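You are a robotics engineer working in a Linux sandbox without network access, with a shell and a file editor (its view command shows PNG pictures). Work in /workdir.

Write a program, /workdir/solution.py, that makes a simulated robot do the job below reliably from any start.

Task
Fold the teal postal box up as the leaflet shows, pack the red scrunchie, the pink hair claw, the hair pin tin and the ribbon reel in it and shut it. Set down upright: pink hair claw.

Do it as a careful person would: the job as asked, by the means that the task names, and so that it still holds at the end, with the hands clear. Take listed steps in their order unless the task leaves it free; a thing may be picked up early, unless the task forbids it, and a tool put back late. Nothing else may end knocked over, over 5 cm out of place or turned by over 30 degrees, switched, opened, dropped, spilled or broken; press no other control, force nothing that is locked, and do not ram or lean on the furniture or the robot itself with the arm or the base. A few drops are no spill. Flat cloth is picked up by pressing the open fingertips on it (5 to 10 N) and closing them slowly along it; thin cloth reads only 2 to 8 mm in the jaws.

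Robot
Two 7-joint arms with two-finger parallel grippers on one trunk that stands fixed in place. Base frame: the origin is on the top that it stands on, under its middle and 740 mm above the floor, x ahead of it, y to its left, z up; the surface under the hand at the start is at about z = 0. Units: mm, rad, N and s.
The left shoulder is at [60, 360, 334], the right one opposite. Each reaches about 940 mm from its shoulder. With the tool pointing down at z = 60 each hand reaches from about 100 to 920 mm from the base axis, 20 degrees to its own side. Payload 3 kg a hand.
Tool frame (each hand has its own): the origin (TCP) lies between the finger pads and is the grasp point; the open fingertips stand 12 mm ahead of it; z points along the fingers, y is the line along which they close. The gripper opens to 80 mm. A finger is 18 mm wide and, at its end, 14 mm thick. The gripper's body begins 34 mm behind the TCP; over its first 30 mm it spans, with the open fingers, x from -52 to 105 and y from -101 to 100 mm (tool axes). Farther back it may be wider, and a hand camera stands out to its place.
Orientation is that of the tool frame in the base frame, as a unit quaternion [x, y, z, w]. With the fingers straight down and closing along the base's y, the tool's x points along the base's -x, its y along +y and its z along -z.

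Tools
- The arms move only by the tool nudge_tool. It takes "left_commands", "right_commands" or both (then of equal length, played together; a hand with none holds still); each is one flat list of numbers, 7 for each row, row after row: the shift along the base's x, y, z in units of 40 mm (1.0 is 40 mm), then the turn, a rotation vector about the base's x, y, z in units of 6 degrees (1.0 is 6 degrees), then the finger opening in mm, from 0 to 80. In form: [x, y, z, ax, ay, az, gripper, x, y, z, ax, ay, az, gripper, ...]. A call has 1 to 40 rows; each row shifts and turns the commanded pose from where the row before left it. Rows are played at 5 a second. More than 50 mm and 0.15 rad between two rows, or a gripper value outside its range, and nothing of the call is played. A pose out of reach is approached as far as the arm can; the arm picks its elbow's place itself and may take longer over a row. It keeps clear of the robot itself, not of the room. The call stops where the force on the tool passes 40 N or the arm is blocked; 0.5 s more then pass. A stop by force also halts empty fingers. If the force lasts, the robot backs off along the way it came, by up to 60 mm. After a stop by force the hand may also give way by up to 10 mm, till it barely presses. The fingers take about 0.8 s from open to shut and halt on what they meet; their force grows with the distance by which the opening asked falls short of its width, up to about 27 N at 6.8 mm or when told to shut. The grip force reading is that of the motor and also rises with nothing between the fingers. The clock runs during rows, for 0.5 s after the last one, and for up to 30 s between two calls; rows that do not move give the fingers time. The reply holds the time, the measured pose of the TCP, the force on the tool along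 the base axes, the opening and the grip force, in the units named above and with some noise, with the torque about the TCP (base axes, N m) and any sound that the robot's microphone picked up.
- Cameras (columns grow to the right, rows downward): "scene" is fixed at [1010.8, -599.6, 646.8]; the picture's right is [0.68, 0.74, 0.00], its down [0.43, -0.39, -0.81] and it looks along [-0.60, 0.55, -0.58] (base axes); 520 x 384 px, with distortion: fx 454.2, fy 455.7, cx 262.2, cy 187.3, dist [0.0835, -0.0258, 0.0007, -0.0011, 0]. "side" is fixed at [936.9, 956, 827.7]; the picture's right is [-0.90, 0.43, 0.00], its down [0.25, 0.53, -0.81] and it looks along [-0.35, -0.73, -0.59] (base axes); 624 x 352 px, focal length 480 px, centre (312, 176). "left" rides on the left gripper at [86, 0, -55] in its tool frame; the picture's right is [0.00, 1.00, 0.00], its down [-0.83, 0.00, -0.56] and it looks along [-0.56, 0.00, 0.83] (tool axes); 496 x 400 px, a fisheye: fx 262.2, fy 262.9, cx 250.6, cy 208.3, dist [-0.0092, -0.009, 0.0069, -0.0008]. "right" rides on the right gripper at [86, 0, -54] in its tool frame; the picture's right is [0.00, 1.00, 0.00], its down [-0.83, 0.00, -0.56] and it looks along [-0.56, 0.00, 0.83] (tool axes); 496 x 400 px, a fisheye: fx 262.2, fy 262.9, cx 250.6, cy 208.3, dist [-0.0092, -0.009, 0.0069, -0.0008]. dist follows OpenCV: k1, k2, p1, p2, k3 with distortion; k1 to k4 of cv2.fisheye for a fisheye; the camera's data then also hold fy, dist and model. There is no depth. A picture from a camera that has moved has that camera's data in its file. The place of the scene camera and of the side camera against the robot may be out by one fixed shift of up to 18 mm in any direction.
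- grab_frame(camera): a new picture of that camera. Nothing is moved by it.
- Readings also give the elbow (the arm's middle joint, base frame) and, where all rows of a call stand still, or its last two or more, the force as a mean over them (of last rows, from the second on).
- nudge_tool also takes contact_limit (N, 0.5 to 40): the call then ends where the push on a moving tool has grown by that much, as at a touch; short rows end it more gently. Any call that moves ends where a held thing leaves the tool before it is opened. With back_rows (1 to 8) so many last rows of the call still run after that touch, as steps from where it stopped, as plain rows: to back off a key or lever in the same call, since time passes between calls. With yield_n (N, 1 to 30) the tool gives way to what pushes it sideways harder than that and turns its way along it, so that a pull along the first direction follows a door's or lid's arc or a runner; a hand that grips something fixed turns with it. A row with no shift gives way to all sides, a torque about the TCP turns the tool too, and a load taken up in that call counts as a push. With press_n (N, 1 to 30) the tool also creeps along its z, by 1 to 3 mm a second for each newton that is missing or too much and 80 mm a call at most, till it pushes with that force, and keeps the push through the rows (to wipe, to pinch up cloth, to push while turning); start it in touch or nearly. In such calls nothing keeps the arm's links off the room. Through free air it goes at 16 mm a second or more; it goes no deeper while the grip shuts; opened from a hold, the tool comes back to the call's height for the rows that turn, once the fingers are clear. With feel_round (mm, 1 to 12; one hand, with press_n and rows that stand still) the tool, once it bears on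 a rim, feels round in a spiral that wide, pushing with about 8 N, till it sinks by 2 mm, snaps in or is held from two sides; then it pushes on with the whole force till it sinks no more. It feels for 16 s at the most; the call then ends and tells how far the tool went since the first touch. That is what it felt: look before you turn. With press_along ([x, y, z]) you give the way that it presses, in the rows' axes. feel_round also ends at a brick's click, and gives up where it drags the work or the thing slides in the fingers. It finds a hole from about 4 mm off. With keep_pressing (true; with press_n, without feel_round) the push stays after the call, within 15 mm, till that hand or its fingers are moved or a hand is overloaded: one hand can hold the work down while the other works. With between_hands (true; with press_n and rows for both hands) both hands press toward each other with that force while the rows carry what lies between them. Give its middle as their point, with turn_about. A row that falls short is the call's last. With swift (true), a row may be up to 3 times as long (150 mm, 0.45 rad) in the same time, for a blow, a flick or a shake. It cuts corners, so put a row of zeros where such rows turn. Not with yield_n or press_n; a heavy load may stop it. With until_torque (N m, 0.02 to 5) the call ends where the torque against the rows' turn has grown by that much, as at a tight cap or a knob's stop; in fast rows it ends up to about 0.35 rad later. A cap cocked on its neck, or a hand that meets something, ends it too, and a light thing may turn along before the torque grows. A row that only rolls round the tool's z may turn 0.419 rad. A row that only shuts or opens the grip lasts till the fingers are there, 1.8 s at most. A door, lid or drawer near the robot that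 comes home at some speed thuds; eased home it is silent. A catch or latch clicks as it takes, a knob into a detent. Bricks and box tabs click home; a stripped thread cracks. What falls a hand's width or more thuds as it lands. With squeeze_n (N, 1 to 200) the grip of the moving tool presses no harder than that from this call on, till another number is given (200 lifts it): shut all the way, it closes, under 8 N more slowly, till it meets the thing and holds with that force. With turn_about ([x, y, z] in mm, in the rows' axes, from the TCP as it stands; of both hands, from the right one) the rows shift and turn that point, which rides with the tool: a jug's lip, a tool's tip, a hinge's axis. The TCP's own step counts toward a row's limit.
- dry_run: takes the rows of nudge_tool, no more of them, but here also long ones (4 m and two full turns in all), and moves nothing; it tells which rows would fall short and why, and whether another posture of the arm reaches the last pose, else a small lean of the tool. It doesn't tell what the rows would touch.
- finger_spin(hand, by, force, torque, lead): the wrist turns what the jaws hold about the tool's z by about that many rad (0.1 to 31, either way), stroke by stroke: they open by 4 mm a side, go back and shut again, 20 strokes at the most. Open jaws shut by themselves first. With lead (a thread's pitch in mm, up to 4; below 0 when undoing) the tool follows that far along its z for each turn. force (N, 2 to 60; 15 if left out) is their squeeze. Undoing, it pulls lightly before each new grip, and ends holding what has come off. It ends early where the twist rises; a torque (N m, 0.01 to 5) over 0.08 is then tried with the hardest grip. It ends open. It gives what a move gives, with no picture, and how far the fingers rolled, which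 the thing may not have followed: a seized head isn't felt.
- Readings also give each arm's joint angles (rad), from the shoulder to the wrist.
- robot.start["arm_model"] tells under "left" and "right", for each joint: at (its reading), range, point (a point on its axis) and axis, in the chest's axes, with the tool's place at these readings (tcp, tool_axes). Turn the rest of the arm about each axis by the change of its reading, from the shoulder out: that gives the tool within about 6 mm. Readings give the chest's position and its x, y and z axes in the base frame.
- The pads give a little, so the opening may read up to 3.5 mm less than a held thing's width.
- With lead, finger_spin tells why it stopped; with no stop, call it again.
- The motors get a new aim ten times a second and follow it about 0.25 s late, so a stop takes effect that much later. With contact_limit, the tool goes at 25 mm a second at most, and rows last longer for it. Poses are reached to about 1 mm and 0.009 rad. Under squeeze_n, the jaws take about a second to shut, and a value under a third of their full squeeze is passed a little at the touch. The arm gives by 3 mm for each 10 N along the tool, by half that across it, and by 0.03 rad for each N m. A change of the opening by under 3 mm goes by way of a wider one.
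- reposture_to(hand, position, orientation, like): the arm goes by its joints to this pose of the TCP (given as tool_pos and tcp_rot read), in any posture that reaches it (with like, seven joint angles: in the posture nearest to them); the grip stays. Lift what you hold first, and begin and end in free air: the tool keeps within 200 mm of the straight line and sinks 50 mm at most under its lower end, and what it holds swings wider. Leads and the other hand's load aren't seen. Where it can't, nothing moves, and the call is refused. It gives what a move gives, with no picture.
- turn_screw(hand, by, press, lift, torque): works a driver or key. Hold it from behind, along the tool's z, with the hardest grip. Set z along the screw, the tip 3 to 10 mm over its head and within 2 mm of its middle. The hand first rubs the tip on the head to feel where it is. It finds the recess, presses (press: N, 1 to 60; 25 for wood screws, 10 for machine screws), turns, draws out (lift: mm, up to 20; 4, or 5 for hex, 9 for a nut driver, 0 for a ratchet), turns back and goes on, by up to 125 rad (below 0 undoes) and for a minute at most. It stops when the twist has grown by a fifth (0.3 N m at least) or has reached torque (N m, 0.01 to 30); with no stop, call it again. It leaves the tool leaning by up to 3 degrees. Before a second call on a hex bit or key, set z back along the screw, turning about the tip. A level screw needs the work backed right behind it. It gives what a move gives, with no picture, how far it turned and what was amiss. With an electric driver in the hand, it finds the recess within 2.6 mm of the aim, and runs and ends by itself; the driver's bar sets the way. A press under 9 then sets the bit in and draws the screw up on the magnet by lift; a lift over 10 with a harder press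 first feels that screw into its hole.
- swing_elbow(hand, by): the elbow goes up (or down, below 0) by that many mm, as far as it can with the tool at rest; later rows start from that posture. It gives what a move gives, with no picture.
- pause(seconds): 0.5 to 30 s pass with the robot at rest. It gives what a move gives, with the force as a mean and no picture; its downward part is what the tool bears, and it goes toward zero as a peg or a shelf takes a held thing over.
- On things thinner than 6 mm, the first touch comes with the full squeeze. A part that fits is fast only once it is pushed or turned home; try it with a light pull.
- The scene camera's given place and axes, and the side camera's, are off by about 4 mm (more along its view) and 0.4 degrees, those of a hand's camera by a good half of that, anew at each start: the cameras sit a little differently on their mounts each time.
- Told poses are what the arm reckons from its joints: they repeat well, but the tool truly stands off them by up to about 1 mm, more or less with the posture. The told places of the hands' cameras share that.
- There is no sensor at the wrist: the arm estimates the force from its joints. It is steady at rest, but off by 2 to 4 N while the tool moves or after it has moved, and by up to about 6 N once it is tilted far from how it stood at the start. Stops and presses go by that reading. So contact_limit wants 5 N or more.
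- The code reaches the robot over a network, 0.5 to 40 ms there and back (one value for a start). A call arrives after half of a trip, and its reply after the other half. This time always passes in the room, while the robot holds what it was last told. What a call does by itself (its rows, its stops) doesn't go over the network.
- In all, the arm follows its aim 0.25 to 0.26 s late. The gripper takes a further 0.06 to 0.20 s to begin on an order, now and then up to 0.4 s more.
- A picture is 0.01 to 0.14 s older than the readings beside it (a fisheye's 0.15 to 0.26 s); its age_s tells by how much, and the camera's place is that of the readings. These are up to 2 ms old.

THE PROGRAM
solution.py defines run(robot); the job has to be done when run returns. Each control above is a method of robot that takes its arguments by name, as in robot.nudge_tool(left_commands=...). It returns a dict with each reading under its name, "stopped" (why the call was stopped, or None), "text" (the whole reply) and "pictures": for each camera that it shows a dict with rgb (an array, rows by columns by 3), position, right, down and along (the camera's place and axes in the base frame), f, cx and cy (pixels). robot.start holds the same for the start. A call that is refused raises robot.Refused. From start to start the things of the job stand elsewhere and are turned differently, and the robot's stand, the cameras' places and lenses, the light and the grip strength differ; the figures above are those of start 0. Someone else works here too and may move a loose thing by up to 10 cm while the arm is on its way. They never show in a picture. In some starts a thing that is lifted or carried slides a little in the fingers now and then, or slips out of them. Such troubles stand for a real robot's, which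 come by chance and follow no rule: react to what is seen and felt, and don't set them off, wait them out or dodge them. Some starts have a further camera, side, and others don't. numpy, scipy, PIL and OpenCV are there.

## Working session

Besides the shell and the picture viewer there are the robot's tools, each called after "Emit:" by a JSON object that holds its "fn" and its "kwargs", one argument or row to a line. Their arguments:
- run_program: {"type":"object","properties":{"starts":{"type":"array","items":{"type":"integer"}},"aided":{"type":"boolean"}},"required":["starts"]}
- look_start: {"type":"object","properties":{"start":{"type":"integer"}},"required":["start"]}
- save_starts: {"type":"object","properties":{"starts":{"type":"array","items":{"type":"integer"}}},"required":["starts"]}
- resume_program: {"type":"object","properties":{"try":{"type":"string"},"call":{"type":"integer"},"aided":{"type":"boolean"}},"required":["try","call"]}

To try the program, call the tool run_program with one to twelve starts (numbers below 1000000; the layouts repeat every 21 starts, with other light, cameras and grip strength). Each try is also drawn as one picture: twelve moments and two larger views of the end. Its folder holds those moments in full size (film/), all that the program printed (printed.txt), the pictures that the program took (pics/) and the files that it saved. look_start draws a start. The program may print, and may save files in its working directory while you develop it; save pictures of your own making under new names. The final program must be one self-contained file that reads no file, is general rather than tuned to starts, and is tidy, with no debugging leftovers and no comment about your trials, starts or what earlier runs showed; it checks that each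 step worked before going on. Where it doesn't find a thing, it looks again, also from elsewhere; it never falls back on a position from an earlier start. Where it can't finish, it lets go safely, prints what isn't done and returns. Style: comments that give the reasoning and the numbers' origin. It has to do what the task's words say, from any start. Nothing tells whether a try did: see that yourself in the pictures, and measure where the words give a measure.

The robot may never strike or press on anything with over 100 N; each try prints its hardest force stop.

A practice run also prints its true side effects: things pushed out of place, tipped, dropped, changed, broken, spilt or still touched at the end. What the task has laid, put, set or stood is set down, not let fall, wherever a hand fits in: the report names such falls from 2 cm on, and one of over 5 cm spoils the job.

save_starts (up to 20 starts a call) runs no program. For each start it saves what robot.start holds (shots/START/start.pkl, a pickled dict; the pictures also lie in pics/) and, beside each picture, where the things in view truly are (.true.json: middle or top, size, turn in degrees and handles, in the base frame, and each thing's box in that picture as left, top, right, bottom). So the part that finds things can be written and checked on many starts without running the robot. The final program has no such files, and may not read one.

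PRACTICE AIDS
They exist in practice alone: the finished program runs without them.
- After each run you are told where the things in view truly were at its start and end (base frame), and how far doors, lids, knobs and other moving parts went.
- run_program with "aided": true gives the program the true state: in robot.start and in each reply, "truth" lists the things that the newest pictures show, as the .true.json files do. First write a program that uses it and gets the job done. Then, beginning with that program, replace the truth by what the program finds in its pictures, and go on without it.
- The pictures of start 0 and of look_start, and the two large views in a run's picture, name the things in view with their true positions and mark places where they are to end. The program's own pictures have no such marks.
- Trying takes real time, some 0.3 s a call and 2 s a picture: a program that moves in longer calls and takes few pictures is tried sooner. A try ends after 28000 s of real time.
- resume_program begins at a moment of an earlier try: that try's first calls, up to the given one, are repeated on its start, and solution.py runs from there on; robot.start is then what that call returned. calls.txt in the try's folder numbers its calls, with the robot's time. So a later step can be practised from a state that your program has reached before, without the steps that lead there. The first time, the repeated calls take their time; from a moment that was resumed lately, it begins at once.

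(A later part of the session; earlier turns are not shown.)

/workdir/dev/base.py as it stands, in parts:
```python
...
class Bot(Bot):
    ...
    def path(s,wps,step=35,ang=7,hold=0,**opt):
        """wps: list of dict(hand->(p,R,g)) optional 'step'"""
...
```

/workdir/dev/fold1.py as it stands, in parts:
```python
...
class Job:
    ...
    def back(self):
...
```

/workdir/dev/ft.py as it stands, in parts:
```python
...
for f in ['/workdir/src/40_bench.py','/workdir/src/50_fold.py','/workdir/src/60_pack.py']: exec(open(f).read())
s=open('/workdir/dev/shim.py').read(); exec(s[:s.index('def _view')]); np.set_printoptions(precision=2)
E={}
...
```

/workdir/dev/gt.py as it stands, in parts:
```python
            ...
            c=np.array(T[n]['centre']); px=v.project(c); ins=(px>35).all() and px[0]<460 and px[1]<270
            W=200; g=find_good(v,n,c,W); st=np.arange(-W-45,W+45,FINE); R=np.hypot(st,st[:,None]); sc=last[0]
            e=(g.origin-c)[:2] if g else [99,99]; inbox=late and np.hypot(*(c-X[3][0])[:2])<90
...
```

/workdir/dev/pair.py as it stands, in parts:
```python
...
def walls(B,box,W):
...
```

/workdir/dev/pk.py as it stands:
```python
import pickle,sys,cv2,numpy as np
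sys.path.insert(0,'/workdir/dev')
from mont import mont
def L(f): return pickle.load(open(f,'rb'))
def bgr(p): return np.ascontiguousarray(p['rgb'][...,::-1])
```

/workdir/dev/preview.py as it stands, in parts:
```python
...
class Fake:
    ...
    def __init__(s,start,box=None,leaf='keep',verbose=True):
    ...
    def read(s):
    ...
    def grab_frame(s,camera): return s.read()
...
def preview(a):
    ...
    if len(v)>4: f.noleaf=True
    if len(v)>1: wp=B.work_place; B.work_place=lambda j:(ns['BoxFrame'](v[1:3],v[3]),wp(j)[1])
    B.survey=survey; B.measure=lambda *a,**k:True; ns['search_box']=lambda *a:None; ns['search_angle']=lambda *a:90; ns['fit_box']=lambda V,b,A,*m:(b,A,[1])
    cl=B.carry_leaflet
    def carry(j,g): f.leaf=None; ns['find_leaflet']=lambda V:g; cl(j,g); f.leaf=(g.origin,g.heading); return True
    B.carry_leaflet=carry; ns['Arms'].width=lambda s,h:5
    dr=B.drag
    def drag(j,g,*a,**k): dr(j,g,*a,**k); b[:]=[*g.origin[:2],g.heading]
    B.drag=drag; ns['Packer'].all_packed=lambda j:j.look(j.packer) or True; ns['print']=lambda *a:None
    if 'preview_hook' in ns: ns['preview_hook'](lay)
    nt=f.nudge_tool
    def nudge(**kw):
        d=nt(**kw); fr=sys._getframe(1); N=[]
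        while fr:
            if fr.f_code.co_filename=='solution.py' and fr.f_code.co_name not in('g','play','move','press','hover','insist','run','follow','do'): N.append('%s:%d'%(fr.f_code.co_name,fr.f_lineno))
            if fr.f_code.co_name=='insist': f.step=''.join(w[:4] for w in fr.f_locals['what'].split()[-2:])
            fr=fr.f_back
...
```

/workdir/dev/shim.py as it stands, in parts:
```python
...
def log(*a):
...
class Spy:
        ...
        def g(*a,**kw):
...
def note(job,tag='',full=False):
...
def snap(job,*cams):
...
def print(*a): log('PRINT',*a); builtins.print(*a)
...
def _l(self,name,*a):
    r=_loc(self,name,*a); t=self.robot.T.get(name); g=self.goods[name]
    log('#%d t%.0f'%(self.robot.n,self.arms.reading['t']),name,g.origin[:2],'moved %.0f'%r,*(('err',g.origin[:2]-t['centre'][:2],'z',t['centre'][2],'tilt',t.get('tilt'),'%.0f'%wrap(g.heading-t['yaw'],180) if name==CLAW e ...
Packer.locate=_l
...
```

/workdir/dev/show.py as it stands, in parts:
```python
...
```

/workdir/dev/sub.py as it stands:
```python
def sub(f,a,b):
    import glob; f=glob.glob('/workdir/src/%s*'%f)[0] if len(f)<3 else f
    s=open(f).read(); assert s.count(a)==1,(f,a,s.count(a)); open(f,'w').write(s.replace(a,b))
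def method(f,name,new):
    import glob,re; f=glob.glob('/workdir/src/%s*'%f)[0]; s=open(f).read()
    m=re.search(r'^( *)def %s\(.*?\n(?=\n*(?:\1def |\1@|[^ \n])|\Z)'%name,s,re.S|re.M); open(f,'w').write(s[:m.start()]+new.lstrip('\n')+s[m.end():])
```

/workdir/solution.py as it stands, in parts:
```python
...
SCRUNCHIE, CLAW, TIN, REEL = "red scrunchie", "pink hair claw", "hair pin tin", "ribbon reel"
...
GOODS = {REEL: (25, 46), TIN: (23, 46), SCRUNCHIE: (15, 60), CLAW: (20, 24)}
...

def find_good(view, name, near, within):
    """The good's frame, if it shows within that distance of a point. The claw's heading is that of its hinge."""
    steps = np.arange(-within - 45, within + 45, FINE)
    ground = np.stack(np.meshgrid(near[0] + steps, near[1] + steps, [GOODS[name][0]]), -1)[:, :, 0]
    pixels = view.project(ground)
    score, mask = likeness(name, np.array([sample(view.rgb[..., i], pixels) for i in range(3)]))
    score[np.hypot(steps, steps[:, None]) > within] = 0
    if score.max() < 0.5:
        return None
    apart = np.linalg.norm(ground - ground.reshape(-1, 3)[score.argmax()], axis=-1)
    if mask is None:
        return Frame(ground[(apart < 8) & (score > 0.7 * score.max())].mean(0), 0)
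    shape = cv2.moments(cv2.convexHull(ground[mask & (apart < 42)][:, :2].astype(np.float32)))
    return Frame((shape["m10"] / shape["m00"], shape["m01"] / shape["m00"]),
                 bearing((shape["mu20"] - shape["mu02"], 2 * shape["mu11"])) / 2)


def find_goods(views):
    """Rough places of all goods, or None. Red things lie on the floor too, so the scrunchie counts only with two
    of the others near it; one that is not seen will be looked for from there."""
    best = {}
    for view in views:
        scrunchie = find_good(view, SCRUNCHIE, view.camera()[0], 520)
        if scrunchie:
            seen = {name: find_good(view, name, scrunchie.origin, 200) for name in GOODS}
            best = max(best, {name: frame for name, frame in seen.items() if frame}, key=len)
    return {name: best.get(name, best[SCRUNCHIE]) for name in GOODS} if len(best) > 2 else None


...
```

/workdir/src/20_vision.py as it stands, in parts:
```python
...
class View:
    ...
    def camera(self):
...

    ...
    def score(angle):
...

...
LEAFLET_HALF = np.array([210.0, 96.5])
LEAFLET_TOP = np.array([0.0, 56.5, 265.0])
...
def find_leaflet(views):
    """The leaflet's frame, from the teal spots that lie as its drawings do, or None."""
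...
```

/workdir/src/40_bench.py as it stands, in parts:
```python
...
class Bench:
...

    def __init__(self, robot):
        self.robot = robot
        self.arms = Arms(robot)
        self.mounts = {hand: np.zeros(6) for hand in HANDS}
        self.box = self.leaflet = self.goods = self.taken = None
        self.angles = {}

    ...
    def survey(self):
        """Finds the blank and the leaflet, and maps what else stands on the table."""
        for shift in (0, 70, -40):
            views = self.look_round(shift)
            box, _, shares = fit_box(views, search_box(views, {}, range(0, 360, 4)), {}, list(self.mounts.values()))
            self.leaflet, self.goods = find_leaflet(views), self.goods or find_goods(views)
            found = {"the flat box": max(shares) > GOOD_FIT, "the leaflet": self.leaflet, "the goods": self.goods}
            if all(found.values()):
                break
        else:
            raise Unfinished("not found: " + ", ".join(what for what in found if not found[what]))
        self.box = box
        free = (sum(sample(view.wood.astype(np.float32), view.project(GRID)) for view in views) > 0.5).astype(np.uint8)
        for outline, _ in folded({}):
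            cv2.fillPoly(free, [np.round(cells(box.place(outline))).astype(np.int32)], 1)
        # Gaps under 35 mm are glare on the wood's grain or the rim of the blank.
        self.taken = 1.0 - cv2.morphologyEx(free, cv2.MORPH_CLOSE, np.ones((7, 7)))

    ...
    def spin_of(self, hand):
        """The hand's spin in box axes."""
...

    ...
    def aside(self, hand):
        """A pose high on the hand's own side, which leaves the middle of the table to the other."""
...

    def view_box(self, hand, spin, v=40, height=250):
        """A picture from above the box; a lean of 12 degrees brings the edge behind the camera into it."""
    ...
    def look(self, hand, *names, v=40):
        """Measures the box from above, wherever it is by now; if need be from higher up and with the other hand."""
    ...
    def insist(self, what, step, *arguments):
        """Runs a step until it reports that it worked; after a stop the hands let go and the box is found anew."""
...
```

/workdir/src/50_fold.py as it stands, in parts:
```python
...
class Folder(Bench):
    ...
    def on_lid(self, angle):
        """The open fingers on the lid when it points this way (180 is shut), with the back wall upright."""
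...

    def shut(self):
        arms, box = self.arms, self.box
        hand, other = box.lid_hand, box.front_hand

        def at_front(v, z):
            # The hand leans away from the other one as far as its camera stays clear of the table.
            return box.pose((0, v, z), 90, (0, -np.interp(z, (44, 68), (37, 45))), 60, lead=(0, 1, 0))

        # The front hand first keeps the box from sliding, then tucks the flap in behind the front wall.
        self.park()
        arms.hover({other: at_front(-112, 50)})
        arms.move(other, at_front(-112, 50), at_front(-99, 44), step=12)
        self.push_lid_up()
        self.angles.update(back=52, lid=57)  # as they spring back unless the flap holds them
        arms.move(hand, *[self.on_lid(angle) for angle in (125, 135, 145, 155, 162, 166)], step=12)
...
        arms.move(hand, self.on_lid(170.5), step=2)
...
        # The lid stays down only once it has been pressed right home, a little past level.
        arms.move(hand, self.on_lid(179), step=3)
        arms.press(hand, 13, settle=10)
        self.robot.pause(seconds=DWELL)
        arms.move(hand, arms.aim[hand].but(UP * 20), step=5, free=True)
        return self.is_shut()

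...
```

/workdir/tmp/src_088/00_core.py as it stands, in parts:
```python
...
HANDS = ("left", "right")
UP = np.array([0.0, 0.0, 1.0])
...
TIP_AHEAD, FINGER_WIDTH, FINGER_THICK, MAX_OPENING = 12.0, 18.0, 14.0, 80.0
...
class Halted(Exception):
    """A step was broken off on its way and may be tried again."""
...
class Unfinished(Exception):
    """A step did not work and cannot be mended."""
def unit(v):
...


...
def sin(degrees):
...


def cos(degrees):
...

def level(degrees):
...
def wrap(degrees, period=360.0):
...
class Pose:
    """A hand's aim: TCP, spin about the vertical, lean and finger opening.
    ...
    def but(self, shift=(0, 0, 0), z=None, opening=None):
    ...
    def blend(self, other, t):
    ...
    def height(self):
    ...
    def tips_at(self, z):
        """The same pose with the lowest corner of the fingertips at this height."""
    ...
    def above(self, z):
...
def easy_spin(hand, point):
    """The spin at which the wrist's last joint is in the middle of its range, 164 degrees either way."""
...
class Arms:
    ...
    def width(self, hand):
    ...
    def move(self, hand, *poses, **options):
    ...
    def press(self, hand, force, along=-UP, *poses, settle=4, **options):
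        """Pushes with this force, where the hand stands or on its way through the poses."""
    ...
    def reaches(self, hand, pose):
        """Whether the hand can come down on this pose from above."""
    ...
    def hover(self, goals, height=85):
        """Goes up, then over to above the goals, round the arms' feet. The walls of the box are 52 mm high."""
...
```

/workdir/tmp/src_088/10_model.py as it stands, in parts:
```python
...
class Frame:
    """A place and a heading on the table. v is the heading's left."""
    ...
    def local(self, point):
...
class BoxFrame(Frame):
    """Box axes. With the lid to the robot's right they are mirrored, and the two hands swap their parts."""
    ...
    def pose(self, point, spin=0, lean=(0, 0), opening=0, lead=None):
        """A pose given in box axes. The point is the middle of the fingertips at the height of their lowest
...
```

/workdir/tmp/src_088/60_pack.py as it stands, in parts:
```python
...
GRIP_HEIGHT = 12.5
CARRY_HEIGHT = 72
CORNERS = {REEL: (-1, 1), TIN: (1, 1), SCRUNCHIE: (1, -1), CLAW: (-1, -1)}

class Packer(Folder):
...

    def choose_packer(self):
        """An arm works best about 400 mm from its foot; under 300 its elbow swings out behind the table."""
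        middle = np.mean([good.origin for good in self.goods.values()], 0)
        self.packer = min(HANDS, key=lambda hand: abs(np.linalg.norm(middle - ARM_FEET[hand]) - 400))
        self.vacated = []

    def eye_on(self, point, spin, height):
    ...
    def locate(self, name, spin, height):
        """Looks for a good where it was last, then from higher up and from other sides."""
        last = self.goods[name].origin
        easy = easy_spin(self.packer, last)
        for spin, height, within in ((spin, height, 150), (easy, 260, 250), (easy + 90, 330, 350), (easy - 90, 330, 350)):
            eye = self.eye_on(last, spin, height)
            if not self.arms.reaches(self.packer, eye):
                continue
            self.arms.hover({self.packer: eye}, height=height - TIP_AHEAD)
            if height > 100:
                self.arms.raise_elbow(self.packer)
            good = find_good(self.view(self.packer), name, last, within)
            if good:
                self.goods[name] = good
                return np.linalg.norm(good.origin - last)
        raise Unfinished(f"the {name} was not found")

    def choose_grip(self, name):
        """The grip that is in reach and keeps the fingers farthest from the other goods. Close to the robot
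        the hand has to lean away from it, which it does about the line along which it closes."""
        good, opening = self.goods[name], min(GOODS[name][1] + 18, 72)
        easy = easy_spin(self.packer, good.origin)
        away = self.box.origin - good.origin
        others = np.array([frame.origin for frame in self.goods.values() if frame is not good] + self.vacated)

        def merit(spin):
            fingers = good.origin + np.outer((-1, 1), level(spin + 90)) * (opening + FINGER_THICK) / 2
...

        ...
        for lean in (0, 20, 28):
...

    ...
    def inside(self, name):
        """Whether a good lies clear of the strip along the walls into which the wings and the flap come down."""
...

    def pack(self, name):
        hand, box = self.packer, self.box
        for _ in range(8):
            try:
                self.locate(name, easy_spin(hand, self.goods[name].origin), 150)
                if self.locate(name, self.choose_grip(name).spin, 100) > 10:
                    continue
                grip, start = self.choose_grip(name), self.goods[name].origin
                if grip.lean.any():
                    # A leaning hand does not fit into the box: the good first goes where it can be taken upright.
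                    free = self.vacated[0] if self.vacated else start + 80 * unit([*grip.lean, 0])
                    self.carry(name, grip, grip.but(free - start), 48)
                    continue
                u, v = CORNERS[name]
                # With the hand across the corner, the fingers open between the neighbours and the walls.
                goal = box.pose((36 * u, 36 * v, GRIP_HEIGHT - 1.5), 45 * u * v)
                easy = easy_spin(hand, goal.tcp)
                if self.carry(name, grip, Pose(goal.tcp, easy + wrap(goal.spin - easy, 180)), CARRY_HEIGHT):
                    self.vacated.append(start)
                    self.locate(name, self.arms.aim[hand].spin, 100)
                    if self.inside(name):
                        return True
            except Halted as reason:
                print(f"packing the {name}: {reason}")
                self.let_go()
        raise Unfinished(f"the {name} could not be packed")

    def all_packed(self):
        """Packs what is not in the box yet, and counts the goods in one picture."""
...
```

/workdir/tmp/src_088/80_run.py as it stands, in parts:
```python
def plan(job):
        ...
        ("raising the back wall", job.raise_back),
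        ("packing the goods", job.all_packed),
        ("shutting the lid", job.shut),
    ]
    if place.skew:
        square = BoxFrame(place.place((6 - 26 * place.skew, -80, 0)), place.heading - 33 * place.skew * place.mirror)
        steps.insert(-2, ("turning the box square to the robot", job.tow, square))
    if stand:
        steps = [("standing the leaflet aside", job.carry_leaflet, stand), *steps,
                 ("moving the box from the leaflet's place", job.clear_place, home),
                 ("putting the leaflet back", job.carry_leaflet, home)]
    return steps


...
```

View /workdir/tmp/a.png

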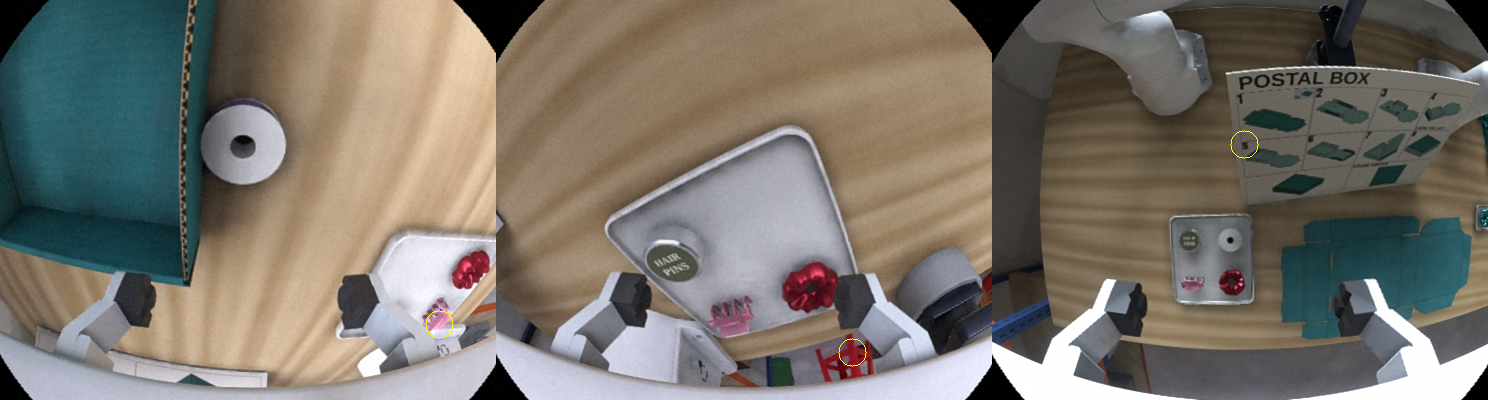

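```bash
cd /workdir && python3 - <<'E'
import sys; sys.path.insert(0,'dev')
from sub import *
open('src/20_vision.py','a').write('''

def behind_leaflet(leaflet, eye, points):
    """Which of these points the leaflet's face hides from the eye."""
    eye, normal = leaflet.local(eye), np.array([0, -sin(60), cos(60)])
    rays = leaflet.local(points) - eye
    share = (LEAFLET_TOP - eye) @ normal / (rays @ normal)
    met = eye + share[..., None] * rays
    return (share > 0) & (share < 1) & (np.abs(met[..., 0]) < LEAFLET_HALF[0]) & (met[..., 2] < LEAFLET_TOP[2])
''')
sub('30','def find_good(view, name, near, within):','def find_good(view, leaflet, name, near, within):')
sub('30','''    score[np.hypot(steps, steps[:, None]) > within] = 0
    if score.max() < 0.5:
        return None
    apart = np.linalg.norm(ground - ground.reshape(-1, 3)[score.argmax()], axis=-1)
    if mask is None:
        return Frame(ground[(apart < 8) & (score > 0.7 * score.max())].mean(0), 0)
''','''    # The figures on the leaflet look like the reel's hole. Of two likely spots, the nearer is the likelier.
    distance = np.hypot(steps, steps[:, None])
    score[(distance > within) | behind_leaflet(leaflet, view.camera()[0], ground)] = 0
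    if score.max() < 0.5:
        return None
    best = np.where(score >= 0.5, score - distance / 400, -np.inf).argmax()
    apart = np.linalg.norm(ground - ground.reshape(-1, 3)[best], axis=-1)
    if mask is None:
        return Frame(ground[(apart < 8) & (score > 0.7 * score.flat[best])].mean(0), 0)
''')
sub('30','def find_goods(views):','def find_goods(views, leaflet):')
sub('30','find_good(view, SCRUNCHIE,','find_good(view, leaflet, SCRUNCHIE,')
sub('30','find_good(view, name, scrunchie','find_good(view, leaflet, name, scrunchie')
sub('40','''            self.leaflet, self.goods = find_leaflet(views), self.goods or find_goods(views)
''','''            self.leaflet = find_leaflet(views)
            self.goods = self.goods or self.leaflet and find_goods(views, self.leaflet)
''')
sub('60','''        self.vacated = []
''','')
sub('60','find_good(self.view(self.packer), name,','find_good(self.view(self.packer), self.leaflet, name,')
sub('60','CARRY_HEIGHT = 72\n','OVER_WALLS, CARRY_HEIGHT = 58, 72\n')
method('60','choose_grip','''
    def room(self, name, low, high):
        """How far the low points stay from the other goods (25 mm in radius), and the high ones from the walls."""
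        others = np.array([good.origin for other, good in self.goods.items() if other != name])
        return min(np.linalg.norm((low - others[:, None])[..., :2], axis=-1).min() - 25,
                   np.abs(np.abs(self.box.local(high)[:, :2]).max(1) - 93).min() - 5)

    def choose_grip(self, name):
        """The grip in reach that leaves the fingers the most room, or None if there is none for them. Close to
        the robot the hand has to lean away from it, which it does about the line along which it closes."""
        good, grips = self.goods[name], []
        easy = easy_spin(self.packer, good.origin)
        for spin in good.heading + np.arange(-360, 361, 90 if name == CLAW else 10):
            by_ends = name == CLAW and abs(wrap(spin - good.heading, 180)) > 45
            opening, jaws = 64 if by_ends else min(GOODS[name][1] + 18, 72), Frame(good.origin, spin)
            # A finger is 14 mm thick at its tip and stands out by 26 mm at the height of the walls.
            low, high = [jaws.place([(x, y, 0) for x in (-9, 9) for y in np.linspace(-1, 1, 25) * (opening / 2 + out)])
                         for out in (FINGER_THICK, 26)]
            room = self.room(name, low, high)
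            if room > -2 and abs(spin - easy) < 150:
                grips.append((min(room, 25) - abs(spin - easy) / 10 - 50 * by_ends, spin, opening))
        for lean in (0, 20, 28):
            for _, spin, opening in sorted(grips, reverse=True)[:12]:
                away = np.copysign(lean, (self.box.origin - good.origin) @ level(spin)) * level(spin)
                grip = Pose(good.origin, spin, away, opening).tips_at(GRIP_HEIGHT)
                if self.arms.reaches(self.packer, grip):
                    return grip
        if grips:
            raise Unfinished(f"the {name} is out of reach")
        return None

    def draw_free(self, name):
        """Slides a good that has fallen into a tight spot out of it, with the fingertips on its top."""
        arms, hand, at = self.arms, self.packer, self.goods[name].origin
        way = max(map(level, range(0, 360, 15)), key=lambda way: self.room(name, *[[at + 20 * way]] * 2))
        top = Pose(at, arms.aim[hand].spin).tips_at(GOODS[name][0] + 12)
        arms.move(hand, top.above(OVER_WALLS), top.above(OVER_WALLS), top, step=10, free=True)
        arms.press(hand, 6, settle=14)
        arms.press(hand, 6, -UP, arms.aim[hand].but(25 * way), step=3, settle=1)
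''')
method('60','carry','''
    def holds(self, name):
        return self.arms.width(self.packer) > (1 if name == SCRUNCHIE else 10)  # the scrunchie squashes to 2 mm

    def carry(self, name, grip, goal):
        """Grips a good, carries it over the walls and sets it down. Returns whether it arrived; if something is
        in its way, it is taken back."""
        arms, hand = self.arms, self.packer
        arms.move(hand, grip.above(OVER_WALLS), grip.above(OVER_WALLS), free=True)
        arms.move(hand, grip, step=5, settle=1, contact_limit=12, restarts=0)
        grip, goal = grip.but(opening=0), goal.but(opening=0)
        arms.move(hand, grip, settle=3)
        for place, limit in ((goal, 8), (grip, 15)):
            try:
                here, over = arms.aim[hand], place.above(CARRY_HEIGHT)
                arms.move(hand, here.but(UP * 8), here.above(CARRY_HEIGHT), over, step=25, settle=1, carrying=True)
                arms.move(hand, place, step=4, contact_limit=limit, restarts=0)
            except Halted as reason:
                print(f"carrying the {name}: {reason}")
            # A good that has slid down in the fingers stands sooner.
            if not self.holds(name) or arms.aim[hand].height() < place.height() + 12:
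                break
        arrived = self.holds(name) and place is goal
        self.goods[name] = Frame(arms.aim[hand].tcp, arms.aim[hand].spin)
        loose = arms.aim[hand].but(opening=max(arms.width(hand), GOODS[name][1]) + 9)
        arms.move(hand, loose, loose, loose.but(UP * 15), loose.above(CARRY_HEIGHT), free=True)
        return arrived
''')
method('60','pack','''
    def pack(self, name):
        hand, other = self.packer, HANDS[self.packer == "left"]
        self.look(hand, "back")
        self.arms.hover({other: self.aside(other)})
        for _ in range(5):
            self.locate(name, easy_spin(hand, self.goods[name].origin), 150)
            if self.locate(name, (self.choose_grip(name) or self.arms.aim[hand]).spin, 100) > 10:
                continue
            grip = self.choose_grip(name)
            if not grip:
                self.draw_free(name)
            elif grip.lean.any():
                # A leaning hand does not fit into the box: the good first goes where it can be taken upright.
                free = self.vacated[0] if self.vacated else grip.tcp + 80 * unit([*grip.lean, 0])
                self.carry(name, grip, grip.but((free - grip.tcp) * (1, 1, 0)))
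            else:
                u, v = CORNERS[name]
                # With the hand across the corner, the fingers open between the neighbours and the walls.
                goal = self.box.pose((36 * u, 36 * v, GRIP_HEIGHT - 1.5), 45 * u * v)
                easy = easy_spin(hand, goal.tcp)
                self.vacated.append(grip.tcp)
                if not self.carry(name, grip, Pose(goal.tcp, easy + wrap(goal.spin - easy, 180))):
                    return False
                self.locate(name, self.arms.aim[hand].spin, 100)
                return self.inside(name)
        return False
''')
sub('60','''    def choose_packer(self):''','''    def __init__(self, robot):
        super().__init__(robot)
        self.packer = None  # the hand that packs
        self.vacated = []

    def choose_packer(self):''')
method('60','all_packed','''
    def count_goods(self):
        """Looks whether all goods are in the box, and packs again what is not."""
        view = self.look(self.packer, "back")
        seen = {name: find_good(view, self.leaflet, name, self.box.origin, 100) for name in GOODS}
        self.goods.update({name: good for name, good in seen.items() if good})
        missing = [name for name in GOODS if not (seen[name] and self.inside(name))]
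        for name in missing:
            self.insist(f"packing the {name} again", self.pack, name)
        return not missing
''')
sub('80','''        ("packing the goods", job.all_packed),
        ("shutting the lid", job.shut),
    ]
    if place.skew:
        square = BoxFrame(place.place((6 - 26 * place.skew, -80, 0)), place.heading - 33 * place.skew * place.mirror)
        steps.insert(-2, ("turning the box square to the robot", job.tow, square))
''','''    ]
    if place.skew:
        # To shut the lid, each arm has to come from its own end of the box. With the lid off the table, the box
        # has room to turn by 33 degrees before the leaflet.
        square = BoxFrame(place.place((6 - 26 * place.skew, -80, 0)), place.heading - 33 * place.skew * place.mirror)
        steps.append(("turning the box square to the robot", job.tow, square))
    steps += [(f"packing the {name}", job.pack, name) for name in GOODS]
    steps += [("counting the goods", job.count_goods), ("shutting the lid", job.shut)]
''')
sub('50','''        arms.move(other, at_front(-110, 50), at_front(-110, 68), at_front(-81, 68), step=4)
        arms.move(hand, self.on_lid(170.5), step=2)
        arms.move(other, at_front(-121, 68), step=10)
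''','''        try:
            arms.move(other, at_front(-110, 50), at_front(-110, 68), at_front(-81, 68), step=4)
            arms.move(hand, self.on_lid(170.5), step=2)
        finally:
            arms.move(other, at_front(-135, 68), step=10)  # lifted from under the lid, it would bend the flap back
''')
sub('/workdir/dev/preview.py',"ns['Packer'].all_packed=lambda j:j.look(j.packer) or True","ns['Packer'].count_goods=lambda j:j.look(j.packer) or True; ns['Packer'].pack=lambda j,n:True")
sub('/workdir/dev/gt.py',"find_good(v,n,c,W)","find_good(v,Frame((-3000,0),0),n,c,W)")
E
sh dev/mk < tmp/body; ARMS=5 J3=0.3 python3 dev/preview.py 5 8 19 16 | cut -c1-900
```

```text
5 t=522 work 525 73 5 tow 80 fronears:fold_ear rj7=3@1035; backears:fold_ear lj7=4@1035; fronwall:hold arms=-19@936; fronwall:roll_front arms=-19@1098; fronwall:seat_tabs arms=-6@1140; fronwall:rock_palm arms=-6@1168
8 t=528 work 552 115 -41 tow 140 fronwall:hold arms=-18@936; fronwall:roll_front arms=-19@1098; fronwall:seat_tabs arms=-6@1158; fronwall:rock_palm arms=-6@1168; theflap:lift_edge arms=3@966
19 t=551 work 485 -57 46 tow 160 fronwall:roll_front rj7=0@1092 arms=-27@1098; fronwall:hold arms=-31@936; fronwall:seat_tabs arms=-14@1140; fronwall:rock_palm arms=-16@1168; theflap:fold_over lj6=0@1184; backwall:raise_back arms=-20@1286; backwall:push_lid_up arms=-12@1246
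16 t=625 work 435 -50 180 tow 80 nearside:raise_side rj7=0@1009 rREACH=-1@1009; fronears:fold_ear lj7=0@1035; backears:fold_ear rj7=0@1035; fronwall:roll_front arms=3@1090; leafplac:drag lpole=-4@844; leafplac:view_box lpole=-24@751; leafback:carry_leaflet lelbow=-6@903
```

```bash
cd /workdir && grep -n "" runs/088_start13/calls.txt | sed -n '333,340p' | cut -c1-120; { python3 dev/state 088_start13 336; cat <<'E'
    job.robot.strict=False; job.robot.grab_frame(camera='scene'); job.view_box(F,job.spin_of(F)); T=job.robot.T
    job.leaflet=Frame(T['box leaflet']['centre'],T['box leaflet']['yaw']); job.goods={n:Frame(T[n]['centre'],T[n].get('yaw',0)) for n in GOODS}; job.choose_packer()
    drops={REEL:[.6,.6,.9],TIN:[.72,.8],SCRUNCHIE:[.7,.7],CLAW:[.3,.6,.8]}; cur=[None]; mv=a.move
    def move(hand,*P,**k):
        if k.get('carrying') and drops[cur[0]]:
            t=drops[cur[0]].pop(0); mid=P[1].blend(P[2],t); w=a.width(hand)+(30 if cur[0]==SCRUNCHIE else 8)
            mv(hand,P[0],P[1],mid,mid.but(opening=w),step=25,settle=3); mv(hand,mid.but(UP*20),settle=4); raise Halted('DROP %.2f at %s'%(t,job.box.local(mid.tcp)))
        mv(hand,*P,**k)
    a.move=move
    df=job.draw_free; job.draw_free=lambda n:(log('DRAW'),df(n))
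    try:
        for n in GOODS: cur[0]=n; job.insist(n,job.pack,n)
        job.insist('count',job.count_goods)
    except Unfinished as e: print('FAILED',e)
    snap(job,'scene'); note(job,'end',True)
E
} > tmp/b2; sh dev/mk < tmp/b2; head -3 tmp/b2
```

```text
333:333 711.4 s nudge_tool
334:334 714.0 s nudge_tool
335:335 714.1 s grab_frame
336:336 715.7 s nudge_tool
337:337 715.7 s grab_frame
338:338 719.0 s nudge_tool
339:339 719.1 s dry_run
340:340 723.6 s nudge_tool
    job.mounts['left'][:]=[4.196, 2.347, -4.062, 0.043, -0.27, -0.077]
    job.mounts['right'][:]=[3.158, 1.204, 0.198, -0.236, -0.07, -0.146]
    job.box=BoxFrame([527.92, -31.06, 0.0],355.99); job.angles={('side', 1): 90.0, ('side', -1): 90.0, ('ear', 1, -1): 90.0, ('ear', -1, -1): 90.0, ('ear', 1, 1): 93.0, ('ear', -1, 1): 92.9, 'front': 90.0, 'rim': 90.0, 'inner': 90.0, ('wing', -1): 94.0, ('wing', 1): 91.4, 'flap': 74.2, 'back': 36.9, 'lid': 15.0}; box=job.box; F,K=box.front_hand,box.lid_hand
```

Emit:
{"fn": "resume_program", "kwargs": {
  "try": "088_start13",
  "call": 335,
  "aided": true
}}

```text
start 13: the program crashed; ended at 715 s after 3 calls; force stops 1, the hardest at 40 N; side effects: none; picture: runs/089_start13/film.png
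truly, at the start (base frame, mm): teal postal box middle [537.0, 45.0, 2.0], turned -7.0 degrees; red scrunchie middle [489.0, -246.0, 14.0], its own corners [[508.0, -266.0, 14.0], [511.0, -230.0, 13.0], [468.0, -225.0, 13.0], [463.0, -259.0, 14.0]], 69% lying open; teal postal box inside top [537.0, 46.0, 3.0], turned -7.0 degrees; pink hair claw middle [476.0, -327.0, 19.0], turned 81.0 degrees; hair pin tin middle [387.0, -313.0, 14.0], turned 81.0 degrees; ribbon reel middle [400.0, -232.0, 15.0], turned 81.0 degrees; teal postal box right front ear middle [636.0, -92.0, 2.0], turned to -0.0 degrees (shut 90.0, open 0.0); teal postal box right side middle [652.0, 30.0, 2.0], turned to -0.0 degrees (shut 90.0, open 0.0); teal postal box front wall middle [521.0, -76.0, 2.0], turned to -0.0 degrees (shut 90.0, open 0.0); teal postal box wall top middle [517.0, -103.0, 2.0], turned to -0.0 degrees (shut 90.0, open 0.0); teal postal box inner wall middle [514.0, -130.0, 2.0], turned to 0.0 degrees (shut 90.0, open 0.0); order tray middle [438.0, -280.0, 6.0], turned 81.0 degrees; teal postal box left front ear middle [406.0, -62.0, 2.0], turned to -0.0 degrees (shut 90.0, open 0.0); teal postal box left side middle [421.0, 60.0, 2.0], turned to 0.0 degrees (shut 90.0, open 0.0); teal postal box right back ear middle [667.0, 149.0, 2.0], turned to 0.0 degrees (shut 90.0, open 0.0); teal postal box back wall middle [552.0, 165.0, 2.0], turned to -0.0 degrees (shut 90.0, open 0.0)
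truly, at the end (base frame, mm): teal postal box middle [528.0, -29.0, 2.0], turned -4.0 degrees; red scrunchie middle [489.0, -246.0, 14.0], its own corners [[508.0, -266.0, 14.0], [511.0, -230.0, 13.0], [468.0, -225.0, 13.0], [463.0, -259.0, 14.0]], 69% lying open; teal postal box inside top [528.0, -27.0, 3.0], turned -4.0 degrees; pink hair claw middle [476.0, -327.0, 19.0], turned 81.0 degrees; hair pin tin middle [387.0, -313.0, 14.0], turned 81.0 degrees; ribbon reel middle [400.0, -232.0, 15.0], turned 81.0 degrees; teal postal box lid flap middle [545.0, 207.0, 191.0], turned to 79.0 degrees (shut 90.0, open 0.0); teal postal box left lid wing middle [455.0, 156.0, 119.0], turned to 94.7 degrees (shut 90.0, open 0.0); teal postal box right lid wing middle [627.0, 143.0, 120.0], turned to 91.5 degrees (shut 90.0, open 0.0); teal postal box lid middle [542.0, 162.0, 105.0], turned to 10.0 degrees (shut 90.0, open 0.0); teal postal box wall top middle [521.0, -122.0, 51.0], turned to 89.1 degrees (shut 90.0, open 0.0); teal postal box left back ear middle [471.0, 67.0, 26.0], turned to 94.3 degrees (shut 90.0, open 0.0); teal postal box right back ear middle [598.0, 58.0, 26.0], turned to 93.6 degrees (shut 90.0, open 0.0); teal postal box left side middle [437.0, -22.0, 26.0], turned to 90.7 degrees (shut 90.0, open 0.0); teal postal box back wall middle [536.0, 86.0, 18.0], turned to 40.9 degrees (shut 90.0, open 0.0); teal postal box right side middle [619.0, -35.0, 26.0], turned to 90.2 degrees (shut 90.0, open 0.0)
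truly, parts that move: teal postal box right front ear turns from 90 (shut) to 0 (open) degrees: -0 at the start, -13.5 to 147.7 on the way, 89.6 at the end; teal postal box right side turns from 90 (shut) to 0 (open) degrees: -0 at the start, -0 to 141 on the way, 90.2 at the end; teal postal box front wall turns from 90 (shut) to 0 (open) degrees: -0 at the start, -0.1 to 90.6 on the way, 89.4 at the end; teal postal box wall top turns from 90 (shut) to 0 (open) degrees: -0 at the start, -0.3 to 98.2 on the way, 89.1 at the end; teal postal box inner wall turns from 90 (shut) to 0 (open) degrees: 0 at the start, 0 to 104.2 on the way, 90.1 at the end; teal postal box left front ear turns from 90 (shut) to 0 (open) degrees: -0 at the start, -0.7 to 147.9 on the way, 89.6 at the end; teal postal box left side turns from 90 (shut) to 0 (open) degrees: 0 at the start, 0 to 138.8 on the way, 90.7 at the end; teal postal box right back ear turns from 90 (shut) to 0 (open) degrees: 0 at the start, -13.5 to 162.6 on the way, 93.6 at the end
Traceback (most recent call last):
  File "solution.py", line 1675, in run
    job.leaflet=Frame(T['box leaflet']['centre'],T['box leaflet']['yaw']); job.goods={n:Frame(T[n]['centre'],T[n].get('yaw',0)) for n in GOODS}; job.choose_packer()
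                      ~^^^^^^^^^^^^^^^
KeyError: 'box leaflet'
```

```bash
cd /workdir && cut -c1-130 runs/089*/log.txt | grep -v "look:pack"
```

```text
cut: 'runs/089*/log.txt': No such file or directory
```

```bash
cd /workdir && sed -i "s/job.leaflet=Frame(T\['box leaflet'\]\['centre'\],T\['box leaflet'\]\['yaw'\])/job.leaflet=Frame(box.place((-336,100,0)),box.heading+90)/" tmp/b2; sh dev/mk < tmp/b2
```

```text
(no output)
```

Emit:
{"fn": "resume_program", "kwargs": {
  "try": "088_start13",
  "call": 335,
  "aided": true
}}

```text
start 13: the program ran to its end; ended at 759 s after 36 calls; force stops 0; side effects: none; picture: runs/090_start13/film.png
truly, at the start (base frame, mm): teal postal box middle [537.0, 45.0, 2.0], turned -7.0 degrees; red scrunchie middle [489.0, -246.0, 14.0], its own corners [[508.0, -266.0, 14.0], [511.0, -230.0, 13.0], [468.0, -225.0, 13.0], [463.0, -259.0, 14.0]], 69% lying open; teal postal box inside top [537.0, 46.0, 3.0], turned -7.0 degrees; pink hair claw middle [476.0, -327.0, 19.0], turned 81.0 degrees; hair pin tin middle [387.0, -313.0, 14.0], turned 81.0 degrees; ribbon reel middle [400.0, -232.0, 15.0], turned 81.0 degrees; teal postal box right front ear middle [636.0, -92.0, 2.0], turned to -0.0 degrees (shut 90.0, open 0.0); teal postal box right side middle [652.0, 30.0, 2.0], turned to -0.0 degrees (shut 90.0, open 0.0); teal postal box front wall middle [521.0, -76.0, 2.0], turned to -0.0 degrees (shut 90.0, open 0.0); teal postal box wall top middle [517.0, -103.0, 2.0], turned to -0.0 degrees (shut 90.0, open 0.0); teal postal box inner wall middle [514.0, -130.0, 2.0], turned to 0.0 degrees (shut 90.0, open 0.0); order tray middle [438.0, -280.0, 6.0], turned 81.0 degrees; teal postal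 box left front ear middle [406.0, -62.0, 2.0], turned to -0.0 degrees (shut 90.0, open 0.0); teal postal box left side middle [421.0, 60.0, 2.0], turned to 0.0 degrees (shut 90.0, open 0.0); teal postal box right back ear middle [667.0, 149.0, 2.0], turned to 0.0 degrees (shut 90.0, open 0.0); teal postal box back wall middle [552.0, 165.0, 2.0], turned to -0.0 degrees (shut 90.0, open 0.0)
truly, at the end (base frame, mm): teal postal box middle [528.0, -29.0, 2.0], turned -4.0 degrees; red scrunchie middle [489.0, -246.0, 14.0], its own corners [[508.0, -266.0, 14.0], [511.0, -230.0, 13.0], [468.0, -225.0, 13.0], [463.0, -259.0, 14.0]], 69% lying open; teal postal box inside top [528.0, -27.0, 3.0], turned -4.0 degrees; pink hair claw middle [476.0, -327.0, 19.0], turned 81.0 degrees; hair pin tin middle [387.0, -313.0, 14.0], turned 81.0 degrees; ribbon reel middle [474.0, -78.0, 24.0], turned 85.0 degrees; teal postal box wall top middle [521.0, -122.0, 51.0], turned to 89.1 degrees (shut 90.0, open 0.0); teal postal box inner wall middle [522.0, -118.0, 27.0], turned to 90.1 degrees (shut 90.0, open 0.0); teal postal box front wall middle [521.0, -125.0, 26.0], turned to 89.4 degrees (shut 90.0, open 0.0); teal postal box left side middle [437.0, -22.0, 26.0], turned to 90.7 degrees (shut 90.0, open 0.0); teal postal box left lid wing middle [455.0, 156.0, 119.0], turned to 94.7 degrees (shut 90.0, open 0.0); teal postal box lid flap middle [545.0, 207.0, 191.0], turned to 79.0 degrees (shut 90.0, open 0.0); teal postal box right side middle [619.0, -35.0, 26.0], turned to 90.2 degrees (shut 90.0, open 0.0); teal postal box left back ear middle [471.0, 67.0, 26.0], turned to 94.3 degrees (shut 90.0, open 0.0); teal postal box lid middle [542.0, 162.0, 105.0], turned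 to 10.0 degrees (shut 90.0, open 0.0); teal postal box right lid wing middle [627.0, 143.0, 120.0], turned to 91.5 degrees (shut 90.0, open 0.0)
truly, parts that move: teal postal box right front ear turns from 90 (shut) to 0 (open) degrees: -0 at the start, -0 to -0 on the way, -0 at the end; teal postal box right side turns from 90 (shut) to 0 (open) degrees: -0 at the start, -0 to 90.2 on the way, 90.2 at the end; teal postal box front wall turns from 90 (shut) to 0 (open) degrees: -0 at the start, -0 to 89.4 on the way, 89.4 at the end; teal postal box wall top turns from 90 (shut) to 0 (open) degrees: -0 at the start, -0 to 89.1 on the way, 89.1 at the end; teal postal box inner wall turns from 90 (shut) to 0 (open) degrees: 0 at the start, 0 to 90.1 on the way, 90.1 at the end; teal postal box left front ear turns from 90 (shut) to 0 (open) degrees: -0 at the start, -0 to -0 on the way, -0 at the end; teal postal box left side turns from 90 (shut) to 0 (open) degrees: 0 at the start, 0 to 90.7 on the way, 90.7 at the end; teal postal box right back ear turns from 90 (shut) to 0 (open) degrees: 0 at the start, 0 to 93.6 on the way, 93.6 at the end
carrying the ribbon reel: DROP 0.60 at [-68.1 -61.5  84. ]
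FAILED the ribbon reel was not found
```

```bash
cd /workdir && cut -c1-130 runs/090*/log.txt | grep -v "look:pack"
```

```text
#9 t724 ribbon reel [ 396.5 -231.5] moved 4 err [-3.5  0.5] z 15.0 tilt 0 
#13 t726 ribbon reel [ 396.7 -230. ] moved 2 err [-3.3  2. ] z 15.0 tilt 0 
PRINT carrying the ribbon reel: DROP 0.60 at [-68.1 -61.5  84. ]
PRINT FAILED the ribbon reel was not found
#36 t759 end box 528 -29 -4.1 LS91 RS90 LBE94 RBE94 FW89 WT89 IW90 BW41 LID10 LW95 RW92 FL79 |F -34 -68 318.3 f -1 -0 1 g80 |K -13
```

```bash
cd /workdir && python3 dev/show.py 090 1.1 3 's02*' 's03[0-5]*'
```

```text
(880, 1638, 3)
```

View /workdir/tmp/a.png

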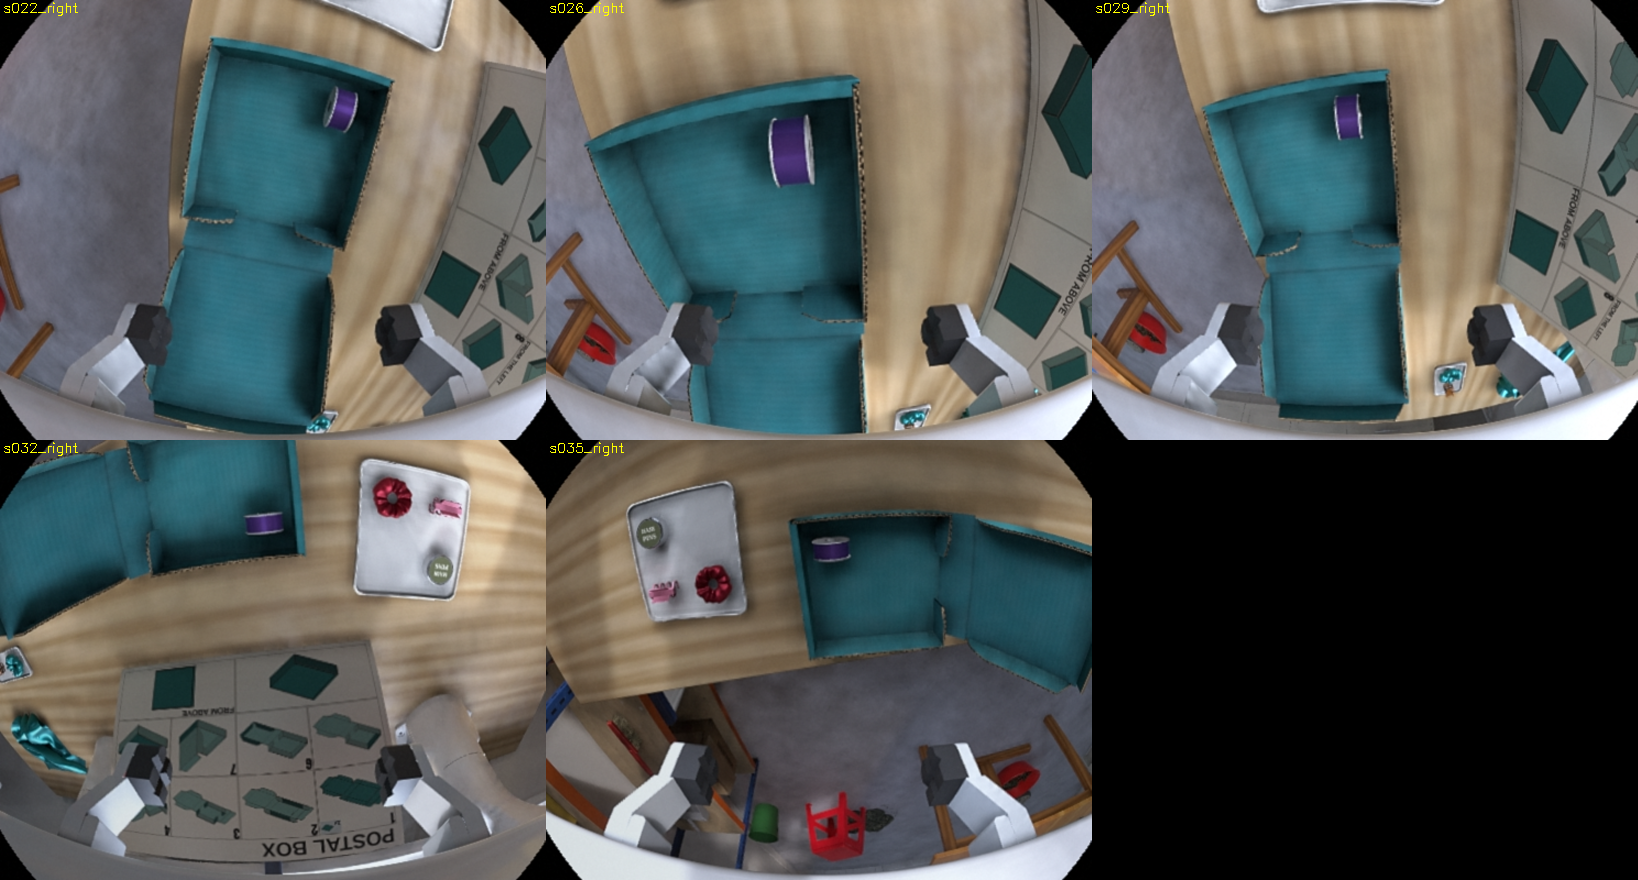

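```bash
cd /workdir && python3 - <<'E'
s=open('tmp/b2').read()
s=s.replace("{REEL:[.6,.6,.9],TIN:[.72,.8],SCRUNCHIE:[.7,.7],CLAW:[.3,.6,.8]}","{REEL:[(-50,-127),(-61,-59)],TIN:[(61,0),(14,36)],SCRUNCHIE:[(0,-93),(55,-55)],CLAW:[(0,-150),(-60,-40),(0,-125)]}")
s=s.replace("mid=P[1].blend(P[2],t)","mid=Pose(job.box.place((*t,P[2].tcp[2])),P[2].spin)").replace("'DROP %.2f at %s'%(t,job.box.local(mid.tcp))","'DROP %s'%(t,)")
s=s.replace("        for n in GOODS: cur[0]=n; job.insist(n,job.pack,n)\n","""        for n in GOODS:
            try: cur[0]=n; job.insist(n,job.pack,n)
            except Unfinished as e: print('FAILED',e)
""")
open('tmp/b2','w').write(s)
s=open('dev/shim.py').read()
s=s.replace("name,g.origin[:2],'moved","name,self.box.local(g.origin)[:2],'moved"); open('dev/shim.py','w').write(s)
E
sh dev/mk < tmp/b2
```

```text
(no output)
```

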